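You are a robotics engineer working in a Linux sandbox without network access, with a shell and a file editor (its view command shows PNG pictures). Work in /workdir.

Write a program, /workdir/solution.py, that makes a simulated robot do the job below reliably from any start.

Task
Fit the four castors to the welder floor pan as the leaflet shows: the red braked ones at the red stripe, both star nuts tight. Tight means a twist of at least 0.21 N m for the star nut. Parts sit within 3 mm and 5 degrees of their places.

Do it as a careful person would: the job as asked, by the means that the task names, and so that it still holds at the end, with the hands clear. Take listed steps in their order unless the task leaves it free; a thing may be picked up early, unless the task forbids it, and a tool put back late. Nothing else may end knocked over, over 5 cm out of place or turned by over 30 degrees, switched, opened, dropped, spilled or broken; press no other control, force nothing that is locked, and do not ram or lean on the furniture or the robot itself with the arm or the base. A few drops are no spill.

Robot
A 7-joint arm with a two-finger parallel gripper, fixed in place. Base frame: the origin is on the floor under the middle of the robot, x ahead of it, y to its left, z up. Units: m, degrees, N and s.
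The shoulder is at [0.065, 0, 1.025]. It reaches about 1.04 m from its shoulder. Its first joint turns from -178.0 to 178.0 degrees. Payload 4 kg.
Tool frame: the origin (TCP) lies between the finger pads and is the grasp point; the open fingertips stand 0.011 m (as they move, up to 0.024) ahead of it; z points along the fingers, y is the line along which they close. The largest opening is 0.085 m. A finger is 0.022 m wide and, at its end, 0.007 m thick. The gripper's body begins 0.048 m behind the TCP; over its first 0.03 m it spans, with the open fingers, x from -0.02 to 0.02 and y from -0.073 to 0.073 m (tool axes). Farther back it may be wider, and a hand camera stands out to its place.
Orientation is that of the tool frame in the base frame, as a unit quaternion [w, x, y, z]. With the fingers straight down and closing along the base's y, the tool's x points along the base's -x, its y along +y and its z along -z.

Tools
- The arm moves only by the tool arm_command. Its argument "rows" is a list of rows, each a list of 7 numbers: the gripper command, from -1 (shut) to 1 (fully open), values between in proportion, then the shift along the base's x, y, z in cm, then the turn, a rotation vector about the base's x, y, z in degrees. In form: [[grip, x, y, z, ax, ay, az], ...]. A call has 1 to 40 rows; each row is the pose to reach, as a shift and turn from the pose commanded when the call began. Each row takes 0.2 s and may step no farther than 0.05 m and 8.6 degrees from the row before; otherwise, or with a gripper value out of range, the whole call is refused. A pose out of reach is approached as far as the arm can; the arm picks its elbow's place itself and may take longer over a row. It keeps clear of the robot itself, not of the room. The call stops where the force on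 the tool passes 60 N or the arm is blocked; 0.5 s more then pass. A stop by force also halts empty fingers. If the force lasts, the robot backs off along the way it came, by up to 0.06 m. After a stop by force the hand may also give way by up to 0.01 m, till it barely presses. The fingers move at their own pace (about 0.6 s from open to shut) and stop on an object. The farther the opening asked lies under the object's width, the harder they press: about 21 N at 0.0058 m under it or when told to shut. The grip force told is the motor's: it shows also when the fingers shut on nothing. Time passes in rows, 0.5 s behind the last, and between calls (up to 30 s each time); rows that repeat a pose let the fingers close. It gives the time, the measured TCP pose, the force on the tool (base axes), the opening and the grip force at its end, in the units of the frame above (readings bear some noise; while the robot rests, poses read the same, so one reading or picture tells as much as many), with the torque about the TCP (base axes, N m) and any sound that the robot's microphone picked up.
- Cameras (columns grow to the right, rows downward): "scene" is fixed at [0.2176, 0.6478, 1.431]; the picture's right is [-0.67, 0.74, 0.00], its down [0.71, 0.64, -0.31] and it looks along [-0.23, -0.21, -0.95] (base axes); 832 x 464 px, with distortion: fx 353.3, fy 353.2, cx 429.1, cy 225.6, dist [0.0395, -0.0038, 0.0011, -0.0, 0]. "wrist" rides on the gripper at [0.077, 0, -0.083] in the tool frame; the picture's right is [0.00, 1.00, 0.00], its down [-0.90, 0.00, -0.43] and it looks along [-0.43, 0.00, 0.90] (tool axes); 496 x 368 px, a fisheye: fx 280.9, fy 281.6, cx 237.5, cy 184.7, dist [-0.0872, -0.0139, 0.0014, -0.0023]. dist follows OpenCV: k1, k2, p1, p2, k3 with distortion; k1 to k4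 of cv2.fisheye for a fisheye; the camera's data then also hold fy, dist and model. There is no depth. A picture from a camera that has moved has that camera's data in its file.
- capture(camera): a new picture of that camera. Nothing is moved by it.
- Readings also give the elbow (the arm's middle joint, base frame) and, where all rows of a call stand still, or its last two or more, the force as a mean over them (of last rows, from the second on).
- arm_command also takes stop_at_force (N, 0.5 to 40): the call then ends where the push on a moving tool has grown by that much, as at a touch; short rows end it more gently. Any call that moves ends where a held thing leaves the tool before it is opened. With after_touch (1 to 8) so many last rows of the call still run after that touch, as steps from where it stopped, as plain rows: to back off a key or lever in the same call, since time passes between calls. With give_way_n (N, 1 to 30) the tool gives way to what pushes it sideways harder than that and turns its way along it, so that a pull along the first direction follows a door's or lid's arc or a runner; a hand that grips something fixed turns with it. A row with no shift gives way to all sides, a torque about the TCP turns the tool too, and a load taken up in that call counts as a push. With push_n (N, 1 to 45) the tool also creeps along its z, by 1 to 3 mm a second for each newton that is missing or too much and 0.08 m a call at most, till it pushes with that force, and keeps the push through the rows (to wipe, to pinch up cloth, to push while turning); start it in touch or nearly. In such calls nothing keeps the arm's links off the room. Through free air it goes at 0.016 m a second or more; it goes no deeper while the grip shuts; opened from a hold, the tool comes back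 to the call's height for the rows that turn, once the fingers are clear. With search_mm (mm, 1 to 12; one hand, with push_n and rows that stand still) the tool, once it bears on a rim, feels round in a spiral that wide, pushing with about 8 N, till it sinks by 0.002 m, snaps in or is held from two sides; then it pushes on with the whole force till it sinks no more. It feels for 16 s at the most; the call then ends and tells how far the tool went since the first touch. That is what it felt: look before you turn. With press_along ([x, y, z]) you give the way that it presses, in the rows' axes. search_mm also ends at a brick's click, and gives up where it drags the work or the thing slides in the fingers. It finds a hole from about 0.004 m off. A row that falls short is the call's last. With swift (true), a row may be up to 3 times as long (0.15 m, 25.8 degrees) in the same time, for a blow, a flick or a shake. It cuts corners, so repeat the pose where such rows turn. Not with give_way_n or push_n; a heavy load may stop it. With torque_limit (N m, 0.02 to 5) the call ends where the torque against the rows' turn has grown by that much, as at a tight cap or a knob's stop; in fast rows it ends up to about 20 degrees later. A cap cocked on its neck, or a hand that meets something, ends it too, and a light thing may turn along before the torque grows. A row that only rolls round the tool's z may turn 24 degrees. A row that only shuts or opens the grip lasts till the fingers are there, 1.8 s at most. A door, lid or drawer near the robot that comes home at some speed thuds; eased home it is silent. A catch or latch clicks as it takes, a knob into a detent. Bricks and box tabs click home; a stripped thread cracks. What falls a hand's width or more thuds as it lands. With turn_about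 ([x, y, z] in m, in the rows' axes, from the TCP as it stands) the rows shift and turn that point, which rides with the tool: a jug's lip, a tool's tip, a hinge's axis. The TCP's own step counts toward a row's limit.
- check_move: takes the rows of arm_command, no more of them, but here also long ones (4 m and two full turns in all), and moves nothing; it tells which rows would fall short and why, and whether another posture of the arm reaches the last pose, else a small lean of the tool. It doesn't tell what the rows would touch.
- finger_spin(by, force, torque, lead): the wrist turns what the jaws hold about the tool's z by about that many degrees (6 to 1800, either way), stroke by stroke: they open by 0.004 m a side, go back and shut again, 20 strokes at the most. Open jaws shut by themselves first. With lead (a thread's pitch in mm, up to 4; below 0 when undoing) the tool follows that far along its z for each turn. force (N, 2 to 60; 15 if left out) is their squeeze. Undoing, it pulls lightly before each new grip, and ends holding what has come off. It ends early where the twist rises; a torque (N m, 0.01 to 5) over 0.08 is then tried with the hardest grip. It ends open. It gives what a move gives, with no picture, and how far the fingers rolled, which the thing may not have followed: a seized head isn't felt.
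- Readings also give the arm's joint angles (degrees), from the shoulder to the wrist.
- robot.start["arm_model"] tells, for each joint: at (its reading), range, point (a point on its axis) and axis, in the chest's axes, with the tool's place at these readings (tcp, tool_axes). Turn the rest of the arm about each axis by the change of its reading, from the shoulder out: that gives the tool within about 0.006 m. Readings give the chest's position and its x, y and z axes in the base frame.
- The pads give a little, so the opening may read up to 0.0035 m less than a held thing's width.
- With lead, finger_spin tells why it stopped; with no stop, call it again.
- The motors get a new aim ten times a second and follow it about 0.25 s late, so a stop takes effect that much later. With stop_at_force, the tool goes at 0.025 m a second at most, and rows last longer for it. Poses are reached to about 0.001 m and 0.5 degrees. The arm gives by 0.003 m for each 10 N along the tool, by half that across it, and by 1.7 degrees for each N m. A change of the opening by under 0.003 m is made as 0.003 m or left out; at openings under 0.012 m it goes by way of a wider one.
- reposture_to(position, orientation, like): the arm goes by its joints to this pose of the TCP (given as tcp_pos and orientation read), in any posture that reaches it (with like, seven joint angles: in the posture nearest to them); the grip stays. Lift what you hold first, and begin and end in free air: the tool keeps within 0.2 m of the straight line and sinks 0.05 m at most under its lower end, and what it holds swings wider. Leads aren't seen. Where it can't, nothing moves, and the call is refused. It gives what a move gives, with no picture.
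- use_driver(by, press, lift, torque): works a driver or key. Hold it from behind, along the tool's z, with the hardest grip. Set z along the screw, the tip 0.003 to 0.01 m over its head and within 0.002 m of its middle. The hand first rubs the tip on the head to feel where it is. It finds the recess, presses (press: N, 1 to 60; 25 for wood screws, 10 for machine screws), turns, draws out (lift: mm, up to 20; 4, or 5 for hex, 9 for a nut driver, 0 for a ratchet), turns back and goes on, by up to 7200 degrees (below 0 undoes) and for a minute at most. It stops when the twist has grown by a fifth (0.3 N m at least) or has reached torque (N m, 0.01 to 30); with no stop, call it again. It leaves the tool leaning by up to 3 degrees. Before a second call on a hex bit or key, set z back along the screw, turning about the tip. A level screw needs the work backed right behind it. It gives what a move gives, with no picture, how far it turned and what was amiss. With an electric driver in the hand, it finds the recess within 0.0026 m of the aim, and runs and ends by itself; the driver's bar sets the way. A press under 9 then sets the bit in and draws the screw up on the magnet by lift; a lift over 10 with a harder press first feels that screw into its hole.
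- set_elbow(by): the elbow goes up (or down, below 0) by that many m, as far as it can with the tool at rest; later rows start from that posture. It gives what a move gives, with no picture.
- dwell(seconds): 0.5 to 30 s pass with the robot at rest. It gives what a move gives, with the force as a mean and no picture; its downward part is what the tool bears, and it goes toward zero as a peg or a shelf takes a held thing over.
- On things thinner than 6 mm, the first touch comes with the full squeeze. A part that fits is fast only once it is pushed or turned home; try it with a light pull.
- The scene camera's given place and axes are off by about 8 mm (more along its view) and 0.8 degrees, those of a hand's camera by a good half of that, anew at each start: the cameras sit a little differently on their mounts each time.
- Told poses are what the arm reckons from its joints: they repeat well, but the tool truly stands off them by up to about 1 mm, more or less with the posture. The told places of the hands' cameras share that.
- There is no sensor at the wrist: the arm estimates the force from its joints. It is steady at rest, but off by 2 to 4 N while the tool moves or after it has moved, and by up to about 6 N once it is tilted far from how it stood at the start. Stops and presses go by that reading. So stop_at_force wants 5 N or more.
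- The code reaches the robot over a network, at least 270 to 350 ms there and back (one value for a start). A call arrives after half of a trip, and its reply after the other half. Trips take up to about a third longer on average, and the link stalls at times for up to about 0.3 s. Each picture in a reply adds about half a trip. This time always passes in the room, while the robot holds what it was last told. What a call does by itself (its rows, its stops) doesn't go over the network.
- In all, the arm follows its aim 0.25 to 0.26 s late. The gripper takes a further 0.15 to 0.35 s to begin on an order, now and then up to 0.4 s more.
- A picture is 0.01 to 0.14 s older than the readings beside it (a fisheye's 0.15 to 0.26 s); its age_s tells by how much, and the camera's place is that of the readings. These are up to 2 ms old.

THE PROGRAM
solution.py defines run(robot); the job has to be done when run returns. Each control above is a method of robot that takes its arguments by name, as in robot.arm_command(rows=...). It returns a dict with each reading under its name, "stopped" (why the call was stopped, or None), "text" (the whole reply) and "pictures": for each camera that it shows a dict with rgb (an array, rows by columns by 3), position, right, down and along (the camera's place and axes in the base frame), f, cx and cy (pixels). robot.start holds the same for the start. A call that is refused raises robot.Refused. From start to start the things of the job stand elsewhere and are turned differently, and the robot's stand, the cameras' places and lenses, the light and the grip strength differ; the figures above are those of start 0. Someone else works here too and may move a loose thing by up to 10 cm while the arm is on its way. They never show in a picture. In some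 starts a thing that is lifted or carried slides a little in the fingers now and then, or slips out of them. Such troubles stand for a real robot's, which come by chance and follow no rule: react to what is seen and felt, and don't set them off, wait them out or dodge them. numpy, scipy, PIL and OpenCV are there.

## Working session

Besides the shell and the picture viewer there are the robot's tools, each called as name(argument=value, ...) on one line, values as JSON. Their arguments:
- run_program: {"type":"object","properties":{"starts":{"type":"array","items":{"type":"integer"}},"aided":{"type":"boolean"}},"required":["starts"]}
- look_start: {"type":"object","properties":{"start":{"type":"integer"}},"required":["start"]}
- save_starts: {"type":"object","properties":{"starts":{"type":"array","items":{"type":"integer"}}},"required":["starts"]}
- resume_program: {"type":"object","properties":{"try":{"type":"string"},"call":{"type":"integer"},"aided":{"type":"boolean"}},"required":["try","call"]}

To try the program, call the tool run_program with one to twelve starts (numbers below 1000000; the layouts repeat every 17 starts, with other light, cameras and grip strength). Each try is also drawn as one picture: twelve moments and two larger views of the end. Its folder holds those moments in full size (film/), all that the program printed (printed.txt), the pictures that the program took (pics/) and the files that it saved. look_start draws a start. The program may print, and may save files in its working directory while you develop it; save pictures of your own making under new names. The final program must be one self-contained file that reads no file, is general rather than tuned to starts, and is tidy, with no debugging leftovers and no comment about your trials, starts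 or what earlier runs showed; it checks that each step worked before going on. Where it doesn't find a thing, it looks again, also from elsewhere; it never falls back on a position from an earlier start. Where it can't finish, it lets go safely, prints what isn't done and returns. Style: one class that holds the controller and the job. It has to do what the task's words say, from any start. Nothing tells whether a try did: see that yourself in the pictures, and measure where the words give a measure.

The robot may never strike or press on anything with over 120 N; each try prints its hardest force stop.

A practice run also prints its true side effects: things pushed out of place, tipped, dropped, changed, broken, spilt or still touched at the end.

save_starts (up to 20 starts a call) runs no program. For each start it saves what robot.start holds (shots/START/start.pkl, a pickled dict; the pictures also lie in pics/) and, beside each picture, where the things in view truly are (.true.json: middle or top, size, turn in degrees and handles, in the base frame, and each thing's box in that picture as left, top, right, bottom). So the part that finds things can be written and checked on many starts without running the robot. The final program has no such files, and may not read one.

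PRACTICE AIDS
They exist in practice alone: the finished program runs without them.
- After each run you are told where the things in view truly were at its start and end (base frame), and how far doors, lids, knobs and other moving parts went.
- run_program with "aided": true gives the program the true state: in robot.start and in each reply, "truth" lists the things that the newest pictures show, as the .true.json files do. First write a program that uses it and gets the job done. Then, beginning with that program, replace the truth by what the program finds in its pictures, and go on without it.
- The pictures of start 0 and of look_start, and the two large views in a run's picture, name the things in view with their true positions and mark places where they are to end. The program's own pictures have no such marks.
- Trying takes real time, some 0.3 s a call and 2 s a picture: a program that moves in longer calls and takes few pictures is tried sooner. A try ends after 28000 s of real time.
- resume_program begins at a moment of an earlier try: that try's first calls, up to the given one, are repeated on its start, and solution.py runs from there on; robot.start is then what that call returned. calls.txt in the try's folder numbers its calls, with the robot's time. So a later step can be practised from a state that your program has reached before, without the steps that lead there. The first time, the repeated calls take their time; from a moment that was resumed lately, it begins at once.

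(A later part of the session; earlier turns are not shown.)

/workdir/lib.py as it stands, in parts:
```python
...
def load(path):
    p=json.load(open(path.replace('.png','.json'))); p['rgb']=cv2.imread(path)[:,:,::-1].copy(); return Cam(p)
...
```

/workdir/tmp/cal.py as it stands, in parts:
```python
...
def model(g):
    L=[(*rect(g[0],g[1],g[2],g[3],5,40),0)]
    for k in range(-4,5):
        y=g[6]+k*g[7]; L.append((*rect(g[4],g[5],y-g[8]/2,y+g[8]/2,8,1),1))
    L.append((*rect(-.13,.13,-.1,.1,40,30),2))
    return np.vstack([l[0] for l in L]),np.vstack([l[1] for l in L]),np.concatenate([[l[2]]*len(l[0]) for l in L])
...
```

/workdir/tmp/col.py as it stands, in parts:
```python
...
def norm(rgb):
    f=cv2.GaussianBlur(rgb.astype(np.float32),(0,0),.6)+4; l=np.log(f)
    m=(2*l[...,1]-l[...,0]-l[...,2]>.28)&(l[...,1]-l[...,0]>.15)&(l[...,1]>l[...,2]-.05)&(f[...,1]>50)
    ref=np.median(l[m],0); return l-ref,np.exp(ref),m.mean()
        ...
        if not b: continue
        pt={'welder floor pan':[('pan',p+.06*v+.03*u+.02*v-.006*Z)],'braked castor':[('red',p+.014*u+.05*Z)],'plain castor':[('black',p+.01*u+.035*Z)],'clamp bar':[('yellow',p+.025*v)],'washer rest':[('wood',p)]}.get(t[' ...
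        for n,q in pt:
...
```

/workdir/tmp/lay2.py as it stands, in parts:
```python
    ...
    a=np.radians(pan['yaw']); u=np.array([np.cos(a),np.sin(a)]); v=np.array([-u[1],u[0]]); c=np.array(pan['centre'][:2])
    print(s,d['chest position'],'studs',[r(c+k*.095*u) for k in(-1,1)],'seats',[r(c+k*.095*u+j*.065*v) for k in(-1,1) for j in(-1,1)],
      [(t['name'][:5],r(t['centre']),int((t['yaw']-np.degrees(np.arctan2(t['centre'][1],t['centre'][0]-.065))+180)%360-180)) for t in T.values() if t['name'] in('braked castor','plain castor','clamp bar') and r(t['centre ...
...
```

```bash
mkdir -p /workdir/src; cd /workdir; cat > src/a_head.py <<'E'
"""Fits four castors to the welder floor pan, in the order of the leaflet.

Braked castors (at the red stripe), plain castors, clamp bars, washers, star nuts.
Things are found by matching solid models to colour maps and measured by fitting their
edges in the wrist camera, whose mount is first calibrated on the pan's markings.
Lengths are in m (shapes of parts in mm), angles in degrees, poses are 4 x 4 matrices.
"""
import itertools
from types import SimpleNamespace

import cv2
import numpy as np
from scipy import ndimage
from scipy.optimize import least_squares
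from scipy.spatial.transform import Rotation

MM = 0.001
UP = np.array([0.0, 0.0, 1.0])

SHOULDER = np.array([0.065, 0.0, 1.025])
HAND_LENGTH = 0.3095                    # wrist centre to TCP
WRIST_RANGE = (0.265, 0.722)            # usable distance of the wrist from the shoulder
CAMERA_IN_TOOL = np.array([0.077, 0.0, -0.083])
CAMERA_SLANT = 25.6
FULL_OPENING = 0.085
BENCH_GUESS = 0.73                      # replaced by the measured height
CELL = 0.005                            # of the bench map, which spans the arm's reach
MAP_HALF = 1.1

PAN_TOP, STUD_TOP = 0.020, 0.053        # above the pan's foot
STUD_X, SEAT_Y = 0.092, 0.0675          # the stripe is at the pan's -x end
PLATE, BOSS, WASHER, NUT = 0.0025, 0.017, 0.002, 0.013
REST_TOP, REST_SPAN = 0.015, 0.029
PITCH = 1.25                            # mm


# ---------------------------------------------------------------- geometry

def frame(position=(0, 0, 0), yaw=0.0, pitch=0.0, roll=0.0):
    pose = np.eye(4)
    pose[:3, :3] = Rotation.from_euler("ZYX", [yaw, pitch, roll], degrees=True).as_matrix()
    pose[:3, 3] = position
    return pose


def tool_frame(position, heading, lean=0.0):
    """Fingers down, camera behind the heading; lean tips the wrist towards the heading."""
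    return frame(position, heading, 180.0 + lean)


def shifted(pose, by):
    return frame(by) @ pose


def place(pose, points):
    return points @ pose[:3, :3].T + pose[:3, 3]


def yaw_of(pose):
    return np.degrees(np.arctan2(-pose[0, 1], pose[1, 1]))


def lean_of(tool):
    return np.degrees(np.arctan2(tool[2, 0], -tool[2, 2]))


def tilt_of(pose):
    return np.degrees(np.arccos(np.clip(pose[2, 2], -1, 1)))


def wrap(angle, period=360.0):
    return (angle + period / 2) % period - period / 2


def direction(angle):
    return np.array([np.cos(np.radians(angle)), np.sin(np.radians(angle)), 0.0])


def azimuth(position):
    return np.degrees(np.arctan2(position[1] - SHOULDER[1], position[0] - SHOULDER[0]))


def radius(position):
    return np.hypot(position[0] - SHOULDER[0], position[1] - SHOULDER[1])


def apart(one, other):
    return np.linalg.norm(one[:2, 3] - other[:2, 3])


def ramp(value, zero, one):
    return np.clip((value - zero) / (one - zero), 0, 1)


def fingertip(opening):
    """How far the fingertips stand ahead of the TCP."""
    return 0.057 * np.sqrt(1 - (opening / 0.114 - 0.103) ** 2) - 0.0327


# ---------------------------------------------------------------- shapes (given in mm)

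def box(xs, ys, zs):
    return np.array(list(itertools.product(xs, ys, zs)), float) * MM


def lattice(xs, ys, zs, step=8):
    return box(*(np.linspace(a, b, int(np.ceil((b - a) / step)) + 1) for a, b in (xs, ys, zs)))


def drum(size, zs, x=0, y=0):
    turn = np.radians(np.arange(0, 360, 18))
    return np.array([(x + size * np.cos(a), y + size * np.sin(a), z) for a in turn for z in zs]) * MM


def axle_drum(size, ys):
    return drum(size, ys, 14, 41)[:, [0, 2, 1]]


def rim(size, zs, x=0, y=0, inward=False, count=32):
    """Edge samples round a circle: x, y, outward normal, lower and upper height."""
    turn = np.arange(count) * 2 * np.pi / count
    sign = -1 if inward else 1
    return np.array([((x + size * np.cos(a)) * MM, (y + size * np.sin(a)) * MM,
                      sign * np.cos(a), sign * np.sin(a), zs[0] * MM, zs[1] * MM) for a in turn])


def border(xs, ys, zs, step, corner):
    """Edge samples along a rectangle, without its corners."""
    def along(a, b):
        count = max(1, int((b - a - 2 * corner) / step))
        return a + corner + (np.arange(count) + 0.5) * (b - a - 2 * corner) / count
    rows = [(x, y, 0, n) for y, n in zip(ys, (-1, 1)) for x in along(*xs)]
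    rows += [(x, y, n, 0) for x, n in zip(xs, (-1, 1)) for y in along(*ys)]
    return np.array([(x * MM, y * MM, nx, ny, zs[0] * MM, zs[1] * MM) for x, y, nx, ny in rows])


def castor_model(body, tyre, pedal):
    """x runs along the trail, from the middle of the plate's underside."""
    corners = list(itertools.product((-20, 20), repeat=2))
    plate = np.vstack([drum(5, (0, PLATE / MM), x, y) for x, y in corners])
    pieces = [(body, plate), (body, drum(18, (3, 11)))]
    pieces += [(body, box((20, 48), (-9.5, 9.5), (10, 13)))] * pedal
    legs = [np.vstack([box((-12, 14), ys, (11,)), axle_drum(7, ys)]) for ys in ((-14, -11), (11, 14))]
    pieces += [("any", leg) for leg in legs]
    pieces += [(tyre, np.vstack([axle_drum(23.5, (-10, 10)), axle_drum(25, (-4, 4))]))]
    for side, leg in zip((-1, 1), legs):
        pieces += [("any", axle_drum(15, (10 * side,)), (0, side, 0)), ("any", leg, (0, side, 0))]
    edges = [border((-25, 25), (-25, 25), (0, PLATE / MM), 1.2, 5)]
    edges += [rim(3, (0, PLATE / MM), x, y, inward=True, count=14) for x, y in corners]
    edges += [rim(5, (0, PLATE / MM), x, y, count=24)[[k + 2, k + 3, k + 4]]
              for (x, y), k in zip(corners, (12, 6, 18, 0))]
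    return SimpleNamespace(pieces=pieces, edges=np.vstack(edges), key=tyre, middle=0.035, key_z=0.048,
                           blob=0.018, period=360, height=0.066)


def all_models():
    stripe, slot_x = ((-57.95, -34.92), (-95.07, 95.07)), (-9.2, 46.48)
    slots = [(slot_x, (13.34 * k - 0.94, 13.34 * k + 3.62)) for k in range(-4, 5)]
    top = (PAN_TOP / MM,) * 2
    pan = SimpleNamespace(
        pieces=[("grey", box((-130, 130), (-100, 100), (0, top[0]))), ("red", box(*stripe, top))]
        + [("any", box(slot_x, (-55, 58), top))],
        edges=np.vstack([border((-130, 130), (-100, 100), (0, top[0]), 6, 3), border(*stripe, top, 4, 2)]
                        + [border(*slot, top, 7, 2) for slot in slots]),
        key="red", middle=PAN_TOP, key_z=PAN_TOP, blob=0.02, period=360, height=PAN_TOP)
    bar = SimpleNamespace(
        pieces=[("yellow", box((-45.5, 45.5), (-11, 11), (0, 4))), ("yellow", drum(13, (0, 17))),
                ("dark", drum(3.6, (17,)))],
        edges=np.vstack([border((-45.5, 45.5), (-11, 11), (0, 4), 1.5, 1), rim(4.3, (17, 17), inward=True),
                         rim(13, (17, 17))]),
        key="yellow", middle=0.006, key_z=0.008, blob=0.022, period=180, height=BOSS)
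    rest = SimpleNamespace(
        pieces=[("wood", box((-50, 50), (-22, 22), (0, 5)))]
        + [("wood", box((x - 6, x + 6), (-22, 22), (5, 15))) for x in (-29, 29)]
        + [("any", drum(13, (16,), x)) for x in (-29, 29)],
        edges=border((-50, 50), (-22, 22), (0, 5), 2, 1),
        key="wood", middle=0.006, key_z=0.006, blob=0.03, period=180, height=REST_TOP)
    washer = SimpleNamespace(
        pieces=[("grey", drum(12, (0, 2))), ("open", drum(3.8, (1,)))],
        edges=np.vstack([rim(12, (0, 2), count=64), rim(4.4, (0, 2), inward=True, count=24)]),
        key="grey", middle=0.001, key_z=0.002, blob=0.018, period=0, height=WASHER)
    nut = SimpleNamespace(
        pieces=[("dark", drum(13.4, (0, 13))), ("brass", drum(6.3, (13,))), ("any", drum(4.6, (13,)))],
        edges=rim(6.5, (13, 13), count=48),
        key="dark", middle=0.010, key_z=0.009, blob=0.022, period=0, height=NUT)
    return {"pan": pan, "braked castor": castor_model("grey", "red", True),
            "plain castor": castor_model("dark", "dark", False), "clamp bar": bar,
            "washer rest": rest, "washer": washer, "star nut": nut}


MODELS = all_models()


def hand_boxes(opening):
    """The hand as boxes (x, y and z ranges in the tool frame, mm), the finger pads first."""
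    half, tip = opening / MM / 2, fingertip(opening) / MM
    boxes = []
    for side in (-1, 1):
        boxes.insert(0, ((-11, 11), sorted((side * half, side * (half + 8))), (tip - 38, tip)))
        boxes.append(((-11, 11), sorted((side * half, side * (half + 15))), (tip - 40, tip - 18)))
        boxes.append(((-19, 19), sorted((side * half, side * (half + 33))), (-75, tip - 36)))
    return boxes + [((-20, 20), (-45, 45), (-78, -48))]


def hand_points(opening):
    upper = [((-58, 40), (-40, 40), (-115, -75)), ((62, 98), (-22, 22), (-105, -75)),
             ((-45, 80), (-45, 45), (-160, -125)), ((-45, 45), (-45, 45), (-310, -200))]
    return np.vstack([lattice(*b) for b in hand_boxes(opening)] + [lattice(*b, step=22) for b in upper])


# ---------------------------------------------------------------- pictures

def project(view, points):
    """Pixel places of points in the base frame."""
    seen = (points - view.position) @ view.axes.T
    x, y, z = seen[..., 0], seen[..., 1], seen[..., 2]
    k = view.dist
    if view.fisheye:
        r = np.hypot(x, y) + 1e-12
        angle = np.minimum(np.arctan2(r, z), 1.3)
        scale = angle * np.polyval([k[3], k[2], k[1], k[0], 1], angle ** 2) / r
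        x, y = x * scale, y * scale
    else:
        x, y = np.clip(x / np.maximum(z, 1e-3), -2.2, 2.2), np.clip(y / np.maximum(z, 1e-3), -2.2, 2.2)
        r2 = x * x + y * y
        scale = np.polyval([k[4], k[1], k[0], 1], r2)
        x, y = (x * scale + 2 * k[2] * x * y + k[3] * (r2 + 2 * x * x),
                y * scale + k[2] * (r2 + 2 * y * y) + 2 * k[3] * x * y)
    return np.stack([view.focal[0] * x + view.centre[0], view.focal[1] * y + view.centre[1]], -1)


def sample(image, pixels, how=cv2.INTER_LINEAR):
    pixels = pixels.astype(np.float32)
    return cv2.remap(image, pixels[..., 0], pixels[..., 1], how)


def remount(view, mount):
    """Sets the camera's place from its told place and the error of its mount."""
    view.position = view.told_position + mount[:3] @ view.told_axes
    view.axes = Rotation.from_rotvec(mount[3:]).as_matrix() @ view.told_axes


def clear_pixels(view):
    """1 where the picture shows the room, 0 at the hand and outside the lens."""
    clear = np.ones(view.rgb.shape[:2], np.uint8)
    if view.fisheye:
        rows, columns = np.indices(clear.shape)
        clear[np.hypot(columns - view.centre[0], rows - view.centre[1]) > 0.88 * view.focal[0]] = 0
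        for ranges in hand_boxes(view.opening):
            pixels = project(view, place(view.tool, lattice(*ranges)))
            cv2.fillConvexPoly(clear, cv2.convexHull(np.rint(pixels).astype(np.int32)), 0)
    return cv2.erode(clear, np.ones((5, 5), np.uint8), borderValue=0).astype(np.float32)


def bench_colour(rgb):
    """Log colour of the green bench, or None if too little of it shows."""
    r, g, b = np.moveaxis(np.log(cv2.blur(rgb, (3, 3)) + 4.0), -1, 0)
    green = (2 * g - r - b > 0.28) & (g - r > 0.15) & (g - b > -0.05) & (g > 3.7)
    return np.array([np.median(c[green]) for c in (r, g, b)]) if green.mean() > 0.02 else None


def colour_maps(rgb, bench):
    """How well each pixel fits each colour, 0 to 1, with the bench as the reference."""
    logs = np.log(cv2.GaussianBlur(rgb.astype(np.float32), (0, 0), 0.6) + 4) - np.float32(bench + [0.31, 0, 0.13])
    r, g, b = np.moveaxis(logs, -1, 0)
    green = ramp(g - r, 0.12, 0.2) * ramp(g - b, -0.03, 0.04) * ramp(g - b, 0.5, 0.35) * ramp(g, -1.0, -0.7)
    light = logs.max(-1) - cv2.blur(green * g, (61, 61)) / (cv2.blur(green, (61, 61)) + 0.02)
    dark = ramp(light, -0.3, -0.6) * (1 - green)
    red = ramp(r - g, 0.35, 0.65) * ramp(g - b, 0.7, 0.45)
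    yellow = ramp(g - b, 0.45, 0.7) * ramp(r - g, 0.6, 0.4)
    grey = (1 - green) * ramp(light, -0.75, -0.45) * ramp(r - b, 0.25, 0.12)
    wood = ramp(r - b, 0.15, 0.27) * ramp(g - b, 0.6, 0.42) * ramp(r - g, 0.45, 0.3) * ramp(g - b, 0.05, 0.13)
    brass = ramp(r - b, 0.1, 0.35) * ramp(r - g, 0.6, 0.4) * ramp(light, -0.9, -0.6)
    return {"green": green, "dark": dark * (1 - red), "red": red, "yellow": yellow, "grey": grey, "wood": wood,
            "brass": brass, "open": (1 - grey) * ramp(light, -1.2, -0.8)}


def level_grid(middle, z, cells, step):
    """Points of a level square; the first index runs along y, the second along x."""
    x, y = np.meshgrid(*[np.arange(-cells, cells + 1) * step] * 2)
    return np.stack([middle[0] + x, middle[1] + y, np.full_like(x, z)], -1)


def sharpness(view, points):
    """The weight of a view at these points: pixels per area of a level surface."""
    rays = view.position - points
    return view.focal[0] ** 2 * np.maximum(rays[..., 2], 0) / np.linalg.norm(rays, axis=-1) ** 3


def draw(view, model, pose, z, cells, step):
    """The model's pieces as the view would show them on a level grid round the pose."""
    canvas = np.zeros((2 * cells + 1,) * 2, np.uint8)
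    for number, (_, points, *facing) in enumerate(model.pieces, 1):
        if facing and (pose[:3, :3] @ facing[0]) @ (view.position - pose[:3, 3]) < 0.015:
            continue
        rays = place(pose, points) - view.position
        flat = view.position[:2] + rays[:, :2] * ((z - view.position[2]) / rays[:, 2:]) - pose[:2, 3]
        outline = cv2.convexHull(np.rint((flat / step + cells) * 16).astype(np.int32))
        cv2.fillConvexPoly(canvas, outline, number, shift=4)
    return canvas


def match(views, model, poses, span, step):
    """The best of the poses, each shifted by up to span, and how well it fits (up to 1)."""
    names = [piece[0] for piece in model.pieces]
    colours = sorted(set(names) - {"any"})
    slots = np.array([-1] + [colours.index(n) if n != "any" else -1 for n in names])
    middle, slack = poses[0][:3, 3], int(round(span / step))
    z = middle[2] + model.middle
    extent = max(np.hypot(*piece[1][:, :2].T).max() for piece in model.pieces)
    cells = int((1.1 * extent + 0.8 * model.height) / step) + 4
    grid = level_grid(middle, z, cells + slack, step)
    halo = np.ones((2 * max(2, int(0.003 / step)) + 1,) * 2, np.uint8)
    layers = []
    for view in views:
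        pixels = project(view, grid)
        clear = sample(view.clear, pixels)
        maps = [sample(view.maps[c], pixels) for c in colours]
        own = np.max([m for c, m in zip(colours, maps) if c == names[0] or c == model.key], 0)
        signed = np.dstack([(2 * m - 1) * clear for m in maps + [1 - own]])
        layers.append((view, signed, clear, sharpness(view, middle)))
    best = (-1.0, poses[0])
    for pose in poses:
        total, seen = 0.0, 0.0
        for view, signed, clear, weight in layers:
            canvas = draw(view, model, pose, z, cells, step)
            parts = [slots[canvas] == k for k in range(len(colours))]
            parts.append((cv2.dilate(canvas, halo) > 0) & (canvas == 0))
            shares = np.array([p.sum() for p in parts]) + 1.0
            template = np.dstack(parts).astype(np.float32) / np.float32(np.sqrt(shares) * np.sqrt(shares).sum())
            total = total + weight * cv2.matchTemplate(signed, template, cv2.TM_CCORR)
            seen = seen + weight * cv2.matchTemplate(clear, template.sum(-1), cv2.TM_CCORR)
        scores = total / np.maximum(seen, 0.5 * max(layer[3] for layer in layers))
        row, column = np.unravel_index(np.argmax(scores), scores.shape)
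        if scores[row, column] > best[0]:
            best = (float(scores[row, column]), shifted(pose, [(column - slack) * step, (row - slack) * step, 0]))
    return best


def turns_of(pose, angles):
    return [frame(pose[:3, 3], angle) @ shifted(pose, -pose[:3, 3]) for angle in angles]


def best_views(views, point, count):
    """The views that show the point best."""
    patch = level_grid(point, point[2], 2, 0.012)
    worth = [sample(v.clear, project(v, patch)).mean() ** 3 * sharpness(v, point) for v in views]
    order = np.argsort(worth)[::-1][:count]
    return [views[k] for k in order if worth[k] > 0.15 * max(worth)]


def recognise(views, model, pose, span):
    """Matches a model of unknown turn near a place: coarsely, then finely."""
    step = model.blob / 9 if model.period else 0.001
    if model is MODELS["pan"]:
        step = 0.005
    _, pose = match(views, model, turns_of(pose, np.arange(0, model.period or 1, 10)), span, step)
    return match(views, model, turns_of(pose, np.arange(-8, 9, 2) if model.period else [0]), 3 * step, step / 2)


def edge_points(view, model, pose):
    """Points and tangents of the model's edges that the view shows, in the model's frame."""
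    x, y, nx, ny, low, high = model.edges.T
    eye = place(np.linalg.inv(pose), view.position)
    facing = nx * (eye[0] - x) + ny * (eye[1] - y) > 0
    points = np.c_[x, y, np.where(facing, low, high)]
    return points, np.c_[-ny, nx, 0 * x], np.c_[nx, ny, 0 * x]


def find_edges(view, model, pose, span, hidden):
    """For each edge sample, the nearest strong colour step across it, within span pixels."""
    points, tangents, normals = edge_points(view, model, pose)
    pixels = project(view, place(pose, points))
    along = project(view, place(pose, points + 1e-4 * tangents)) - pixels
    along /= np.linalg.norm(along, axis=1, keepdims=True)
    across = np.c_[-along[:, 1], along[:, 0]]
    offsets = np.arange(-span - 1.25, span + 1.3, 0.25)
    line = pixels[:, None] + across[:, None] * offsets[None, :, None]
    profile = sum(sample(view.tones, line + k * along[:, None], cv2.INTER_CUBIC) for k in (-0.8, 0, 0.8)) / 3
    steps = np.linalg.norm(profile[:, 6:] - profile[:, :-6], axis=-1)
    offsets = offsets[3:-3]
    peak = np.argmax((steps * np.exp(-0.5 * (offsets / (1.2 * span)) ** 2))[:, 2:-2], 1) + 2
    before, at, after = (steps[np.arange(len(peak)), peak + k] for k in (-2, 0, 2))
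    bend = np.minimum(before - 2 * at + after, -1e-6)
    offset = offsets[peak] + 0.5 * np.clip(0.5 * (before - after) / bend, -1, 1)
    shown = sample(view.clear, line).min(1) > 0.5
    for probe in (points + 0.0012 * normals, points + 0.0002 * normals):
        shown &= sample(hidden, project(view, place(pose, probe))[None])[0] < 0.5
    good = shown & (at > 0.07) & (at >= before) & (at >= after)
    return SimpleNamespace(view=view, points=points[good], across=across[good], shown=shown.sum(),
                           pixels=(pixels + across * offset[:, None])[good],
                           weights=ramp(at[good], 0.0, 0.25))


def edge_errors(found, pose):
    return ((project(found.view, place(pose, found.points)) - found.pixels) * found.across).sum(1) * found.weights


def cover(view, pieces):
    """1 where the view shows any of the given point sets' hulls."""
    canvas = np.zeros(view.rgb.shape[:2], np.uint8)
    for points in pieces:
        cv2.fillConvexPoly(canvas, cv2.convexHull(np.rint(project(view, points)).astype(np.int32)), 1)
    return canvas.astype(np.float32)


def solids(model, pose):
    return [place(pose, piece[1]) for piece in model.pieces]


def nudged(pose, change):
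    """The pose moved (m) and turned (radians) in its own axes."""
    step = frame(change[:3])
    step[:3, :3] = Rotation.from_rotvec(change[3:]).as_matrix()
    return pose @ step


def fit(views, model, pose, spread, others=(), spans=(4, 2.5, 1.5, 1.2)):
    """Fits a model's edges; spread is the doubt about x, y, z (mm) and the three turns (degrees).

    Gives the pose, the share of the edge samples in view that agree with it, and their number."""
    spread = np.r_[np.multiply(spread[:3], MM), np.radians(spread[3:])]
    change = np.zeros(6)
    for span in spans:
        now = nudged(pose, change * spread)
        own = solids(model, now)[1:] if model.height > 0.05 else []
        found = [find_edges(v, model, now, span, cover(v, own + list(others))) for v in views]

        def errors(values):
            tried = nudged(pose, values * spread)
            pixels = np.concatenate([edge_errors(f, tried) for f in found]) / (0.3 * span)
            return np.r_[0.5 * np.sign(pixels) * np.sqrt(np.log1p(pixels ** 2)), values]
        change = least_squares(errors, change, diff_step=None, x_scale=1.0, max_nfev=25).x
    pose = nudged(pose, change * spread)
    agreeing = sum((np.abs(edge_errors(f, pose) / f.weights) < 0.7).sum() for f in found)
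    return pose, agreeing / max(1, sum(f.shown for f in found)), agreeing


def make_view(picture, tool, opening, mount, bench):
    u, _, v = np.linalg.svd(np.array([picture["right"], picture["down"], picture["along"]], float))
    view = SimpleNamespace(
        rgb=picture["rgb"], tool=tool, opening=opening, told_axes=u @ v,
        told_position=np.array(picture["position"], float), fisheye=picture.get("model") == "fisheye",
        focal=(picture["f"], picture.get("fy", picture["f"])), centre=(picture["cx"], picture["cy"]),
        dist=np.array(picture.get("dist", np.zeros(5)), float))
    remount(view, mount)
    view.clear = clear_pixels(view)
    view.maps = colour_maps(view.rgb, bench)
    r, g, b = np.moveaxis(np.sqrt((view.rgb + 4.0) / np.exp(bench)), -1, 0)
    view.tones = np.dstack([(r + g + b) / 3, 1.3 * (r - g), 1.3 * (b - g)]).astype(np.float32)
    return view


def mosaic(views, colour, z):
    """A colour's map over the whole bench at height z, each view weighted by its sharpness."""
    grid = level_grid(SHOULDER, z, int(MAP_HALF / CELL), CELL)
    total, seen = 0.0, 1e-6
    for view in views:
        pixels = project(view, grid)
        weight = sample(view.clear, pixels) * sharpness(view, grid) ** 2
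        total, seen = total + weight * sample(view.maps[colour], pixels), seen + weight
    return grid, (total / seen).astype(np.float32)


def candidates(views, model, z, where, count):
    """Places where the model's key colour is densest."""
    grid, share = mosaic(views, model.key, z + model.key_z)
    size = model.blob / CELL
    dense = cv2.GaussianBlur(share, (0, 0), 0.4 * size) - 0.8 * cv2.GaussianBlur(share, (0, 0), 2.0 * size)
    peaks = (dense == ndimage.maximum_filter(dense, 7)) & (dense > 0.15) & where
    order = np.argsort(dense[peaks])[::-1][:count]
    return [frame([x, y, z]) for x, y, _ in grid[peaks][order]]
E
cat > tmp/t1.py <<'E'
import sys,time; sys.path.insert(0,'src')
from a_head import *
import pickle,json
def truth(s):
    T={}
    for c in ('scene','wrist'):
        for t in json.load(open(f'shots/{s}/pics/000_{c}.true.json'))['things']: T[(t['name'],tuple(t['centre']))]=t
    return list(T.values())
if __name__=='__main__':
  for s in list(range(17))+[20,26]:
    d=pickle.load(open(f'shots/{s}/start.pkl','rb')); p=d['pictures']['scene']
    t0=time.time(); v=make_view(p,None,0,np.zeros(6),bench_colour(p['rgb']))
    g=level_grid(SHOULDER,0,220,CELL); r=np.hypot(g[...,0]-.065,g[...,1]); m=MODELS['pan']
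    res=[]
    for c in candidates([v],m,.73,(r>.25)&(r<.95),10):
        res.append(recognise([v],m,c,.12))
    res.sort(key=lambda a:-a[0]); t=[t for t in truth(s) if t['name']=='welder floor pan'][0]
    print(s,[round(a[0],2) for a in res],(1000*(res[0][1][:2,3]-t['centre'][:2])).round(),round(wrap(yaw_of(res[0][1])-t['yaw'])),round(time.time()-t0,1))
E
python3 tmp/t1.py
```

```text
0 [0.84, 0.84, 0.43, 0.35, 0.32, 0.06, 0.01, -0.12] [2. 9.] -1 10.2
1 [0.85, 0.85, 0.38, 0.28, 0.27, 0.22, 0.22, 0.22, 0.18, 0.12] [4. 7.] 1 11.5
2 [0.83, 0.83, 0.69, 0.28, 0.23, -0.06] [-16.  12.] 0 7.0
3 [0.78, 0.78, 0.32, 0.23, 0.21, 0.21, 0.16, 0.12, 0.09, -0.18] [10. -9.] -1 12.2
4 [0.82, 0.82, 0.34, 0.33, 0.26, 0.23, 0.09, 0.09] [1. 7.] -1 9.0
5 [0.85, 0.85, 0.28, 0.28, -0.05, -0.05, -0.09] [ -9. -12.] 1 7.8
6 [0.84, 0.84, 0.33, 0.32, 0.32, 0.32, 0.26, 0.11, 0.1] [ 11. -10.] 0 10.5
7 [0.85, 0.85, 0.85, 0.48, 0.47, 0.25, 0.03, -0.1, -0.12] [6. 1.] -1 9.7
8 [0.85, 0.85, 0.49, 0.43, 0.24, 0.23, 0.22, 0.16, 0.07, -0.16] [ -9. -11.] -1 10.4
9 [0.83, 0.83, 0.25, 0.21, 0.19, 0.19, 0.14, 0.14, 0.07, -0.0] [-10.   8.] -1 10.5
10 [0.86, 0.86, 0.26, 0.11, 0.05, -0.01] [-3.  7.] 1 6.5
11 [0.83, 0.83, 0.38, 0.37, 0.36, 0.26, 0.26, 0.26, 0.25, 0.06] [ 7. -5.] 0 10.4
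12 [0.76, 0.76, 0.48, 0.29, 0.29, 0.18, 0.12, -0.0] [6. 3.] 1 8.4
13 [0.78, 0.78, 0.42, 0.28, 0.28, 0.13, 0.13, 0.11, 0.09, 0.07] [-12.  -2.] 0 10.5
14 [0.83, 0.83, 0.45, 0.27, 0.26, 0.17, 0.17, 0.12, 0.1, -0.08] [-8.  6.] -1 10.4
15 [0.82, 0.82, 0.25, 0.09, 0.09, -0.07] [ 6. -9.] 0 6.4
16 [0.83, 0.83, 0.45, 0.43, 0.25, 0.11, 0.04, 0.02] [-9. -2.] 1 9.1
20 [0.84, 0.84, 0.57, 0.53, 0.44, 0.11, 0.07, 0.07, 0.03, -0.07] [-0.  3.] -1 10.9
26 [0.81, 0.81, 0.26, 0.26, 0.1, 0.09, -0.01] [ 10. -12.] 1 8.6
```

```bash
cd /workdir; cat > src/b_ctrl.py <<'E'


# ---------------------------------------------------------------- the arm's reach

def wrist_of(tool):
    return tool[:3, 3] - HAND_LENGTH * tool[:3, 2]


def stretch(tool):
    return np.linalg.norm(wrist_of(tool) - SHOULDER)


def twist_of(tool):
    """About the last joint's angle: 0 with the camera on the far side of the hand."""
    return wrap(yaw_of(tool) - azimuth(wrist_of(tool)) + 180)


def drawn_in(tool, limit=0.69):
    """The pose, moved along the line from the shoulder until it is well within reach."""
    outward = direction(azimuth(tool[:3, 3]))
    for _ in range(80):
        if stretch(tool) > limit:
            tool = shifted(tool, -0.005 * outward)
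        elif stretch(tool) < WRIST_RANGE[0] + 0.03:
            tool = shifted(tool, 0.005 * outward)
    return tool


def aimed(point, distance, twist, lean):
    """A tool pose from which the wrist camera looks at the point."""
    tool = tool_frame(point, azimuth(point) + twist - 180, lean)
    axis = tool[:3, :3] @ [-np.sin(np.radians(CAMERA_SLANT)), 0, np.cos(np.radians(CAMERA_SLANT))]
    return drawn_in(shifted(tool, -distance * axis - tool[:3, :3] @ CAMERA_IN_TOOL))


class Setback(Exception):
    """A step did not work and may be tried again."""


class CastorFitter:
    def __init__(self, robot):
        self.robot = robot
        self.mount = np.zeros(6)
        self.bench = BENCH_GUESS
        self.tints = {}
        self.views = []
        self.pan = None
        self.note(robot.start)
        self.width = self.opening

    # ------------------------------------------------------------ moving

    def note(self, reply):
        self.reply = reply
        w, x, y, z = reply["orientation"]
        self.tool = frame(reply["tcp_pos"])
        self.tool[:3, :3] = Rotation.from_quat([x, y, z, w]).as_matrix()
        self.opening = reply["opening"]
        self.force = np.array(reply["ft_force"])

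    def rows(self, poses):
        grip = float(np.clip(2 * self.width / FULL_OPENING - 1, -1, 1))
        turns = [Rotation.from_matrix(p[:3, :3] @ self.tool[:3, :3].T).as_rotvec(degrees=True) for p in poses]
        return [[grip, *map(float, 100 * (p[:3, 3] - self.tool[:3, 3])), *map(float, t)]
                for p, t in zip(poses, turns)]

    def send(self, poses, **options):
        self.note(self.robot.arm_command(rows=self.rows(poses), **options))

    def turn_to(self, target):
        """The turn about the vertical that takes the hand to the target within the wrist's range."""
        joint = self.reply["joint angles"][6]
        now = joint + wrap(twist_of(self.tool) - joint)
        change = twist_of(target) - now
        if abs(wrap(change)) < 30:
            change = wrap(change)
        return change + wrap(azimuth(wrist_of(target)) - azimuth(wrist_of(self.tool)))

    def line(self, target, turn, pace):
        start, lean = self.tool[:3, 3], lean_of(self.tool)
        shift, tip = target[:3, 3] - start, lean_of(target) - lean
        count = int(np.ceil(max(np.linalg.norm(shift) / pace, np.hypot(turn, tip) / 7.5, 1)))
        return [tool_frame(start + shift * k, yaw_of(self.tool) + turn * k, lean + tip * k)
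                for k in np.arange(1, count + 1) / count]

    def move(self, target, pace=0.04, rest=0, **options):
        """A straight move; pace is the step per row, rest the number of still rows at its end."""
        while True:
            turn = self.turn_to(target)
            poses = self.line(target, turn, pace)
            poses += [target] * rest
            count = min(40, 12 if abs(turn) > 110 else 40)
            self.send(poses[:count], **options)
            aim = poses[:count][-1]
            if self.reply["stopped"] or np.linalg.norm(aim[:3, 3] - self.tool[:3, 3]) > 0.008:
                return False
            if abs(wrap(yaw_of(aim) - yaw_of(self.tool))) > 4:
                return False
            if count >= len(poses):
                return True
            self.raise_elbow()

    def raise_elbow(self):
        """Long turns swing the elbow sideways, towards the wall; this brings it back up."""
        side = direction(azimuth(wrist_of(self.tool)) + 90)
        if abs((np.array(self.reply["elbow"]) - SHOULDER) @ side) > 0.08:
            self.note(self.robot.set_elbow(by=0.3))

    def settle(self, target, tolerance=0.00025):
        for _ in range(3):
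            if np.linalg.norm(target[:3, 3] - self.tool[:3, 3]) < tolerance:
                break
            self.move(target, rest=1)

    def jaws(self, width):
        self.width = width
        self.send([self.tool])

    # ------------------------------------------------------------ looking

    def view_of(self, camera, picture):
        tint = bench_colour(picture["rgb"])
        if tint is not None or camera not in self.tints:
            self.tints[camera] = tint if tint is not None else np.log([80.0, 115.0, 100.0])
        mount = self.mount if camera == "wrist" else np.zeros(6)
        return make_view(picture, self.tool, self.opening, mount, self.tints[camera])

    def look(self, camera="wrist"):
        return self.view_of(camera, self.robot.capture(camera=camera)["pictures"][camera])

    def look_from(self, tool):
        self.move(tool, rest=1)
        self.raise_elbow()
        return self.look()

    def spot_pan(self, views):
        grid = level_grid(SHOULDER, 0, int(MAP_HALF / CELL), CELL)
        distance = np.linalg.norm(grid[..., :2] - SHOULDER[:2], axis=-1)
        for guess in candidates(views, MODELS["pan"], self.bench, (distance > 0.25) & (distance < 0.95), 10):
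            score, pose = recognise(best_views(views, guess[:3, 3], 2), MODELS["pan"], guess, 0.12)
            if score > 0.72:
                return pose
        return None

    def calibrate(self, views):
        """Finds the wrist camera's mounting error and the pan's pose from several views of the pan."""
        model, found = MODELS["pan"], []
        for view in views:
            score, pose = recognise([view], model, self.pan, 0.035)
            pose, share, _ = fit([view], model, pose, (5, 5, 8, 1, 1, 2), spans=(4, 3, 2, 1.5))
            if score > 0.6 and share > 0.6:
                found.append(find_edges(view, model, pose, 1.5, cover(view, [])))
        if len(found) < 3:
            raise Setback("the pan was not seen well enough to calibrate the camera")

        def errors(values):
            pose = frame(values[6:9], np.degrees(values[9]))
            for f in found:
                remount(f.view, values[:6])
            return np.concatenate([edge_errors(f, pose) for f in found] + [values[:6] / 0.01])
        values = np.r_[self.mount, self.pan[:3, 3], np.radians(yaw_of(self.pan))]
        for scale in (5.0, 0.5):
            values = least_squares(errors, values, loss="soft_l1", f_scale=scale, x_scale=1e-3).x
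        self.mount, self.pan, self.bench = values[:6], frame(values[6:9], np.degrees(values[9])), values[8]
        for view in views:
            remount(view, self.mount)
            view.clear = clear_pixels(view)

    def survey(self):
        self.pan = self.spot_pan([self.view_of("scene", self.robot.start["pictures"]["scene"])])
        middle = self.pan[:3, 3]
        views = [self.look_from(aimed(middle, distance, twist, lean)) for distance, twist, lean in (
            (0.30, 130, 5), (0.24, 60, 0), (0.38, 0, 25), (0.20, 0, 25), (0.24, -60, 0), (0.30, -130, 5))]
        self.calibrate(views)
        for side in (1, -1):
            point = middle + 0.2 * side * direction(azimuth(middle) + 90) - 0.07 * direction(azimuth(middle))
            views.append(self.look_from(aimed(point, 0.33, 0, 25)))
        self.views = views
E
cat src/a_head.py src/b_ctrl.py > solution.py; cat >> solution.py <<'E'
def run(robot):
    import pickle,time
    f=CastorFitter(robot); f.survey()
    print('mount',(f.mount*1000).round(1),'pan',f.pan[:3,3].round(4),round(yaw_of(f.pan),2),'cpu',round(time.process_time()))
    pickle.dump(dict(mount=f.mount,pan=f.pan,views=[{k:v for k,v in vars(w).items() if k not in('maps','tones','clear')} for w in f.views]),open('survey.pkl','wb'))
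E
```

```text
(no output)
```

run_program(starts=[0,1,2,3,4,5,6,7,8,9,10,11])

```text
start 0: the program ran to its end; ended at 42 s after 18 calls; force stops 0; side effects: none; picture: runs/007_start0/film.png
truly, at the start (base frame, m): welder floor pan middle [0.388, 0.551, 0.756], turned -45.0 degrees; braked castor middle [0.461, 0.359, 0.732], turned 81.0 degrees; braked castor middle [0.162, 0.685, 0.732], turned 103.0 degrees; clamp bar middle [0.06, 0.649, 0.739], turned 19.0 degrees; wide washer middle [0.267, 0.418, 0.746], turned -42.0 degrees; plain castor middle [0.255, 0.704, 0.732], turned -146.0 degrees; plain castor middle [0.578, 0.386, 0.732], turned -19.0 degrees; clamp bar middle [0.382, 0.256, 0.739], turned -171.0 degrees; wide washer middle [0.311, 0.38, 0.746], turned -42.0 degrees; star nut middle [0.12, 0.563, 0.736], turned 61.0 degrees; star nut middle [0.271, 0.324, 0.736], turned -121.0 degrees; braked castor wheel middle [0.159, 0.699, 0.771], turned to -0.0 degrees (shut 0.0, open 360.0); braked castor fork middle [0.161, 0.69, 0.752], turned to 0.0 degrees (shut 0.0, open 360.0); brass outlet guide middle [0.017, 0.735, 0.746], turned 45.0 degrees; braked castor pedal middle [0.154, 0.719, 0.742], turned to -0.0 degrees (shut 0.0, open 24.0); washer rest middle [0.289, 0.399, 0.737], turned -42.0 degrees
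truly, at the end (base frame, m): welder floor pan middle [0.388, 0.551, 0.756], turned -45.0 degrees; braked castor middle [0.461, 0.359, 0.732], turned 81.0 degrees; braked castor middle [0.162, 0.685, 0.732], turned 103.0 degrees; clamp bar middle [0.06, 0.649, 0.739], turned 19.0 degrees; wide washer middle [0.267, 0.418, 0.746], turned -42.0 degrees; plain castor middle [0.255, 0.704, 0.732], turned -146.0 degrees; plain castor middle [0.578, 0.386, 0.732], turned -19.0 degrees; clamp bar middle [0.382, 0.256, 0.739], turned -171.0 degrees; wide washer middle [0.311, 0.38, 0.746], turned -42.0 degrees; star nut middle [0.12, 0.563, 0.736], turned 61.0 degrees; star nut middle [0.271, 0.324, 0.736], turned -121.0 degrees; braked castor wheel middle [0.463, 0.373, 0.771], turned to -0.0 degrees (shut 0.0, open 360.0); plain castor wheel middle [0.591, 0.381, 0.771], turned to -0.0 degrees (shut 0.0, open 360.0); braked castor fork middle [0.462, 0.364, 0.752], turned to 0.0 degrees (shut 0.0, open 360.0); braked castor pedal middle [0.466, 0.393, 0.742], turned to -0.0 degrees (shut 0.0, open 24.0); plain castor fork middle [0.583, 0.384, 0.752], turned to 0.0 degrees (shut 0.0, open 360.0)
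truly, parts that move: braked castor wheel turns from 0 (shut) to 360 (open) degrees: -0 at the start, -0 to -0 on the way, -0 at the end; braked castor fork turns from 0 (shut) to 360 (open) degrees: 0 at the start, 0 to 0 on the way, 0 at the end; braked castor pedal turns from 0 (shut) to 24 (open) degrees: -0 at the start, -0 to -0 on the way, -0 at the end; plain castor wheel turns from 0 (shut) to 360 (open) degrees: -0 at the start, -0 to -0 on the way, -0 at the end; plain castor fork turns from 0 (shut) to 360 (open) degrees: 0 at the start, 0 to 0 on the way, 0 at the end
mount [ 0.6  3.  -0.6 -6.1 -1.4 -7.3] pan [0.3908 0.55   0.7311] -45.93 cpu 10

start 1: the program ran to its end; ended at 50 s after 20 calls; force stops 0; side effects: none; picture: runs/007_start1/film.png
truly, at the start (base frame, m): welder floor pan middle [0.311, 0.513, 0.756], turned -49.0 degrees; braked castor middle [0.438, 0.366, 0.732], turned -150.0 degrees; braked castor middle [0.068, 0.612, 0.732], turned -106.0 degrees; clamp bar middle [0.169, 0.707, 0.739], turned 52.0 degrees; wide washer middle [0.179, 0.387, 0.746], turned -36.0 degrees; plain castor middle [0.242, 0.741, 0.732], turned -124.0 degrees; plain castor middle [0.514, 0.407, 0.732], turned 20.0 degrees; clamp bar middle [0.441, 0.194, 0.739], turned 179.0 degrees; wide washer middle [0.225, 0.353, 0.746], turned -36.0 degrees; star nut middle [0.083, 0.443, 0.736], turned 51.0 degrees; star nut middle [0.388, 0.28, 0.736], turned -24.0 degrees; braked castor wheel middle [0.426, 0.359, 0.771], turned to -0.0 degrees (shut 0.0, open 360.0); braked castor pedal middle [0.408, 0.349, 0.742], turned to -0.0 degrees (shut 0.0, open 24.0); braked castor fork middle [0.434, 0.363, 0.752], turned to 0.0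 degrees (shut 0.0, open 360.0); plain castor wheel middle [0.528, 0.412, 0.771], turned to -0.0 degrees (shut 0.0, open 360.0); plain castor fork middle [0.519, 0.409, 0.752], turned to 0.0 degrees (shut 0.0, open 360.0)
truly, at the end (base frame, m): welder floor pan middle [0.311, 0.513, 0.756], turned -49.0 degrees; braked castor middle [0.438, 0.366, 0.732], turned -150.0 degrees; braked castor middle [0.068, 0.612, 0.732], turned -106.0 degrees; clamp bar middle [0.169, 0.707, 0.739], turned 52.0 degrees; wide washer middle [0.179, 0.387, 0.746], turned -36.0 degrees; plain castor middle [0.242, 0.741, 0.732], turned -124.0 degrees; plain castor middle [0.514, 0.407, 0.732], turned 20.0 degrees; clamp bar middle [0.441, 0.194, 0.739], turned 179.0 degrees; wide washer middle [0.225, 0.353, 0.746], turned -36.0 degrees; star nut middle [0.083, 0.443, 0.736], turned 51.0 degrees; star nut middle [0.388, 0.28, 0.736], turned -24.0 degrees; braked castor wheel middle [0.426, 0.359, 0.771], turned to -0.0 degrees (shut 0.0, open 360.0); braked castor fork middle [0.434, 0.363, 0.752], turned to 0.0 degrees (shut 0.0, open 360.0); plain castor wheel middle [0.528, 0.412, 0.771], turned to -0.0 degrees (shut 0.0, open 360.0); braked castor pedal middle [0.408, 0.349, 0.742], turned to -0.0 degrees (shut 0.0, open 24.0); plain castor fork middle [0.519, 0.409, 0.752], turned to 0.0 degrees (shut 0.0, open 360.0)
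truly, parts that move: braked castor wheel turns from 0 (shut) to 360 (open) degrees: -0 at the start, -0 to -0 on the way, -0 at the end; braked castor pedal turns from 0 (shut) to 24 (open) degrees: -0 at the start, -0 to -0 on the way, -0 at the end; braked castor fork turns from 0 (shut) to 360 (open) degrees: 0 at the start, 0 to 0 on the way, 0 at the end; plain castor wheel turns from 0 (shut) to 360 (open) degrees: -0 at the start, -0 to -0 on the way, -0 at the end; plain castor fork turns from 0 (shut) to 360 (open) degrees: 0 at the start, 0 to 0 on the way, 0 at the end
mount [ 2.3  0.6 -2.4  6.6  7.7  5.4] pan [0.3102 0.5118 0.7313] -48.69 cpu 14

start 2: the program ran to its end; ended at 39 s after 18 calls; force stops 0; side effects: none; picture: runs/007_start2/film.png
truly, at the start (base frame, m): welder floor pan middle [0.326, 0.466, 0.756], turned -44.0 degrees; braked castor middle [0.379, 0.226, 0.732], turned 32.0 degrees; braked castor middle [0.17, 0.584, 0.732], turned -47.0 degrees; clamp bar middle [0.095, 0.744, 0.739], turned 142.0 degrees; wide washer middle [0.171, 0.421, 0.746], turned -43.0 degrees; plain castor middle [0.371, 0.678, 0.732], turned 115.0 degrees; plain castor middle [0.617, 0.365, 0.732], turned -133.0 degrees; clamp bar middle [0.456, 0.576, 0.739], turned -137.0 degrees; wide washer middle [0.213, 0.381, 0.746], turned -43.0 degrees; star nut middle [0.067, 0.482, 0.736], turned -167.0 degrees; star nut middle [0.29, 0.295, 0.736], turned -157.0 degrees; washer rest middle [0.192, 0.401, 0.737], turned -43.0 degrees; braked castor wheel middle [0.18, 0.574, 0.771], turned to -0.0 degrees (shut 0.0, open 360.0); braked castor pedal middle [0.194, 0.559, 0.742], turned to -0.0 degrees (shut 0.0, open 24.0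); braked castor fork middle [0.174, 0.58, 0.752], turned to 0.0 degrees (shut 0.0, open 360.0); braked castor wheel middle [0.391, 0.234, 0.771], turned to -0.0 degrees (shut 0.0, open 360.0)
truly, at the end (base frame, m): welder floor pan middle [0.326, 0.466, 0.756], turned -44.0 degrees; braked castor middle [0.379, 0.226, 0.732], turned 32.0 degrees; braked castor middle [0.17, 0.584, 0.732], turned -47.0 degrees; clamp bar middle [0.095, 0.744, 0.739], turned 142.0 degrees; wide washer middle [0.171, 0.421, 0.746], turned -43.0 degrees; plain castor middle [0.371, 0.678, 0.732], turned 115.0 degrees; plain castor middle [0.617, 0.365, 0.732], turned -133.0 degrees; clamp bar middle [0.456, 0.576, 0.739], turned -137.0 degrees; wide washer middle [0.213, 0.381, 0.746], turned -43.0 degrees; star nut middle [0.067, 0.482, 0.736], turned -167.0 degrees; star nut middle [0.29, 0.295, 0.736], turned -157.0 degrees; braked castor wheel middle [0.391, 0.234, 0.771], turned to -0.0 degrees (shut 0.0, open 360.0); braked castor fork middle [0.383, 0.229, 0.752], turned to 0.0 degrees (shut 0.0, open 360.0); braked castor pedal middle [0.408, 0.245, 0.742], turned to -0.0 degrees (shut 0.0, open 24.0); plain castor wheel middle [0.607, 0.355, 0.771], turned to -0.0 degrees (shut 0.0, open 360.0); plain castor fork middle [0.613, 0.361, 0.752], turned to 0.0 degrees (shut 0.0, open 360.0)
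truly, parts that move: braked castor wheel turns from 0 (shut) to 360 (open) degrees: -0 at the start, -0 to -0 on the way, -0 at the end; braked castor pedal turns from 0 (shut) to 24 (open) degrees: -0 at the start, -0 to -0 on the way, -0 at the end; braked castor fork turns from 0 (shut) to 360 (open) degrees: 0 at the start, 0 to 0 on the way, 0 at the end; braked castor wheel turns from 0 (shut) to 360 (open) degrees: -0 at the start, -0 to -0 on the way, -0 at the end; braked castor wheel turns from 0 (shut) to 360 (open) degrees: -0 at the start, -0 to -0 on the way, -0 at the end; plain castor wheel turns from 0 (shut) to 360 (open) degrees: -0 at the start, -0 to -0 on the way, -0 at the end; plain castor fork turns from 0 (shut) to 360 (open) degrees: 0 at the start, 0 to 0 on the way, 0 at the end
mount [ 0.8  1.4 -0.6 -0.2  4.3  4.2] pan [0.3262 0.4654 0.7305] -43.87 cpu 10

start 3: the program ran to its end; ended at 44 s after 18 calls; force stops 0; side effects: none; picture: runs/007_start3/film.png
truly, at the start (base frame, m): welder floor pan middle [0.5, 0.562, 0.756], turned -71.0 degrees; braked castor middle [0.59, 0.35, 0.732], turned 117.0 degrees; braked castor middle [0.259, 0.683, 0.732], turned -141.0 degrees; clamp bar middle [0.167, 0.596, 0.739], turned 7.0 degrees; wide washer middle [0.276, 0.502, 0.746], turned -42.0 degrees; plain castor middle [0.339, 0.76, 0.732], turned 167.0 degrees; plain castor middle [0.66, 0.253, 0.732], turned 76.0 degrees; clamp bar middle [0.547, 0.211, 0.739], turned 27.0 degrees; wide washer middle [0.319, 0.463, 0.746], turned -42.0 degrees; star nut middle [0.37, 0.406, 0.736], turned -44.0 degrees; star nut middle [0.391, 0.307, 0.736], turned -101.0 degrees; washer rest middle [0.297, 0.483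, 0.737], turned -42.0 degrees; brass outlet guide middle [0.123, 0.7, 0.746], turned 45.0 degrees; braked castor wheel middle [0.248, 0.675, 0.771], turned to -0.0 degrees (shut 0.0, open 360.0); braked castor pedal middle [0.232, 0.662, 0.742], turned to -0.0 degrees (shut 0.0, open 24.0); braked castor fork middle [0.255, 0.68, 0.752], turned to 0.0 degrees (shut 0.0, open 360.0)
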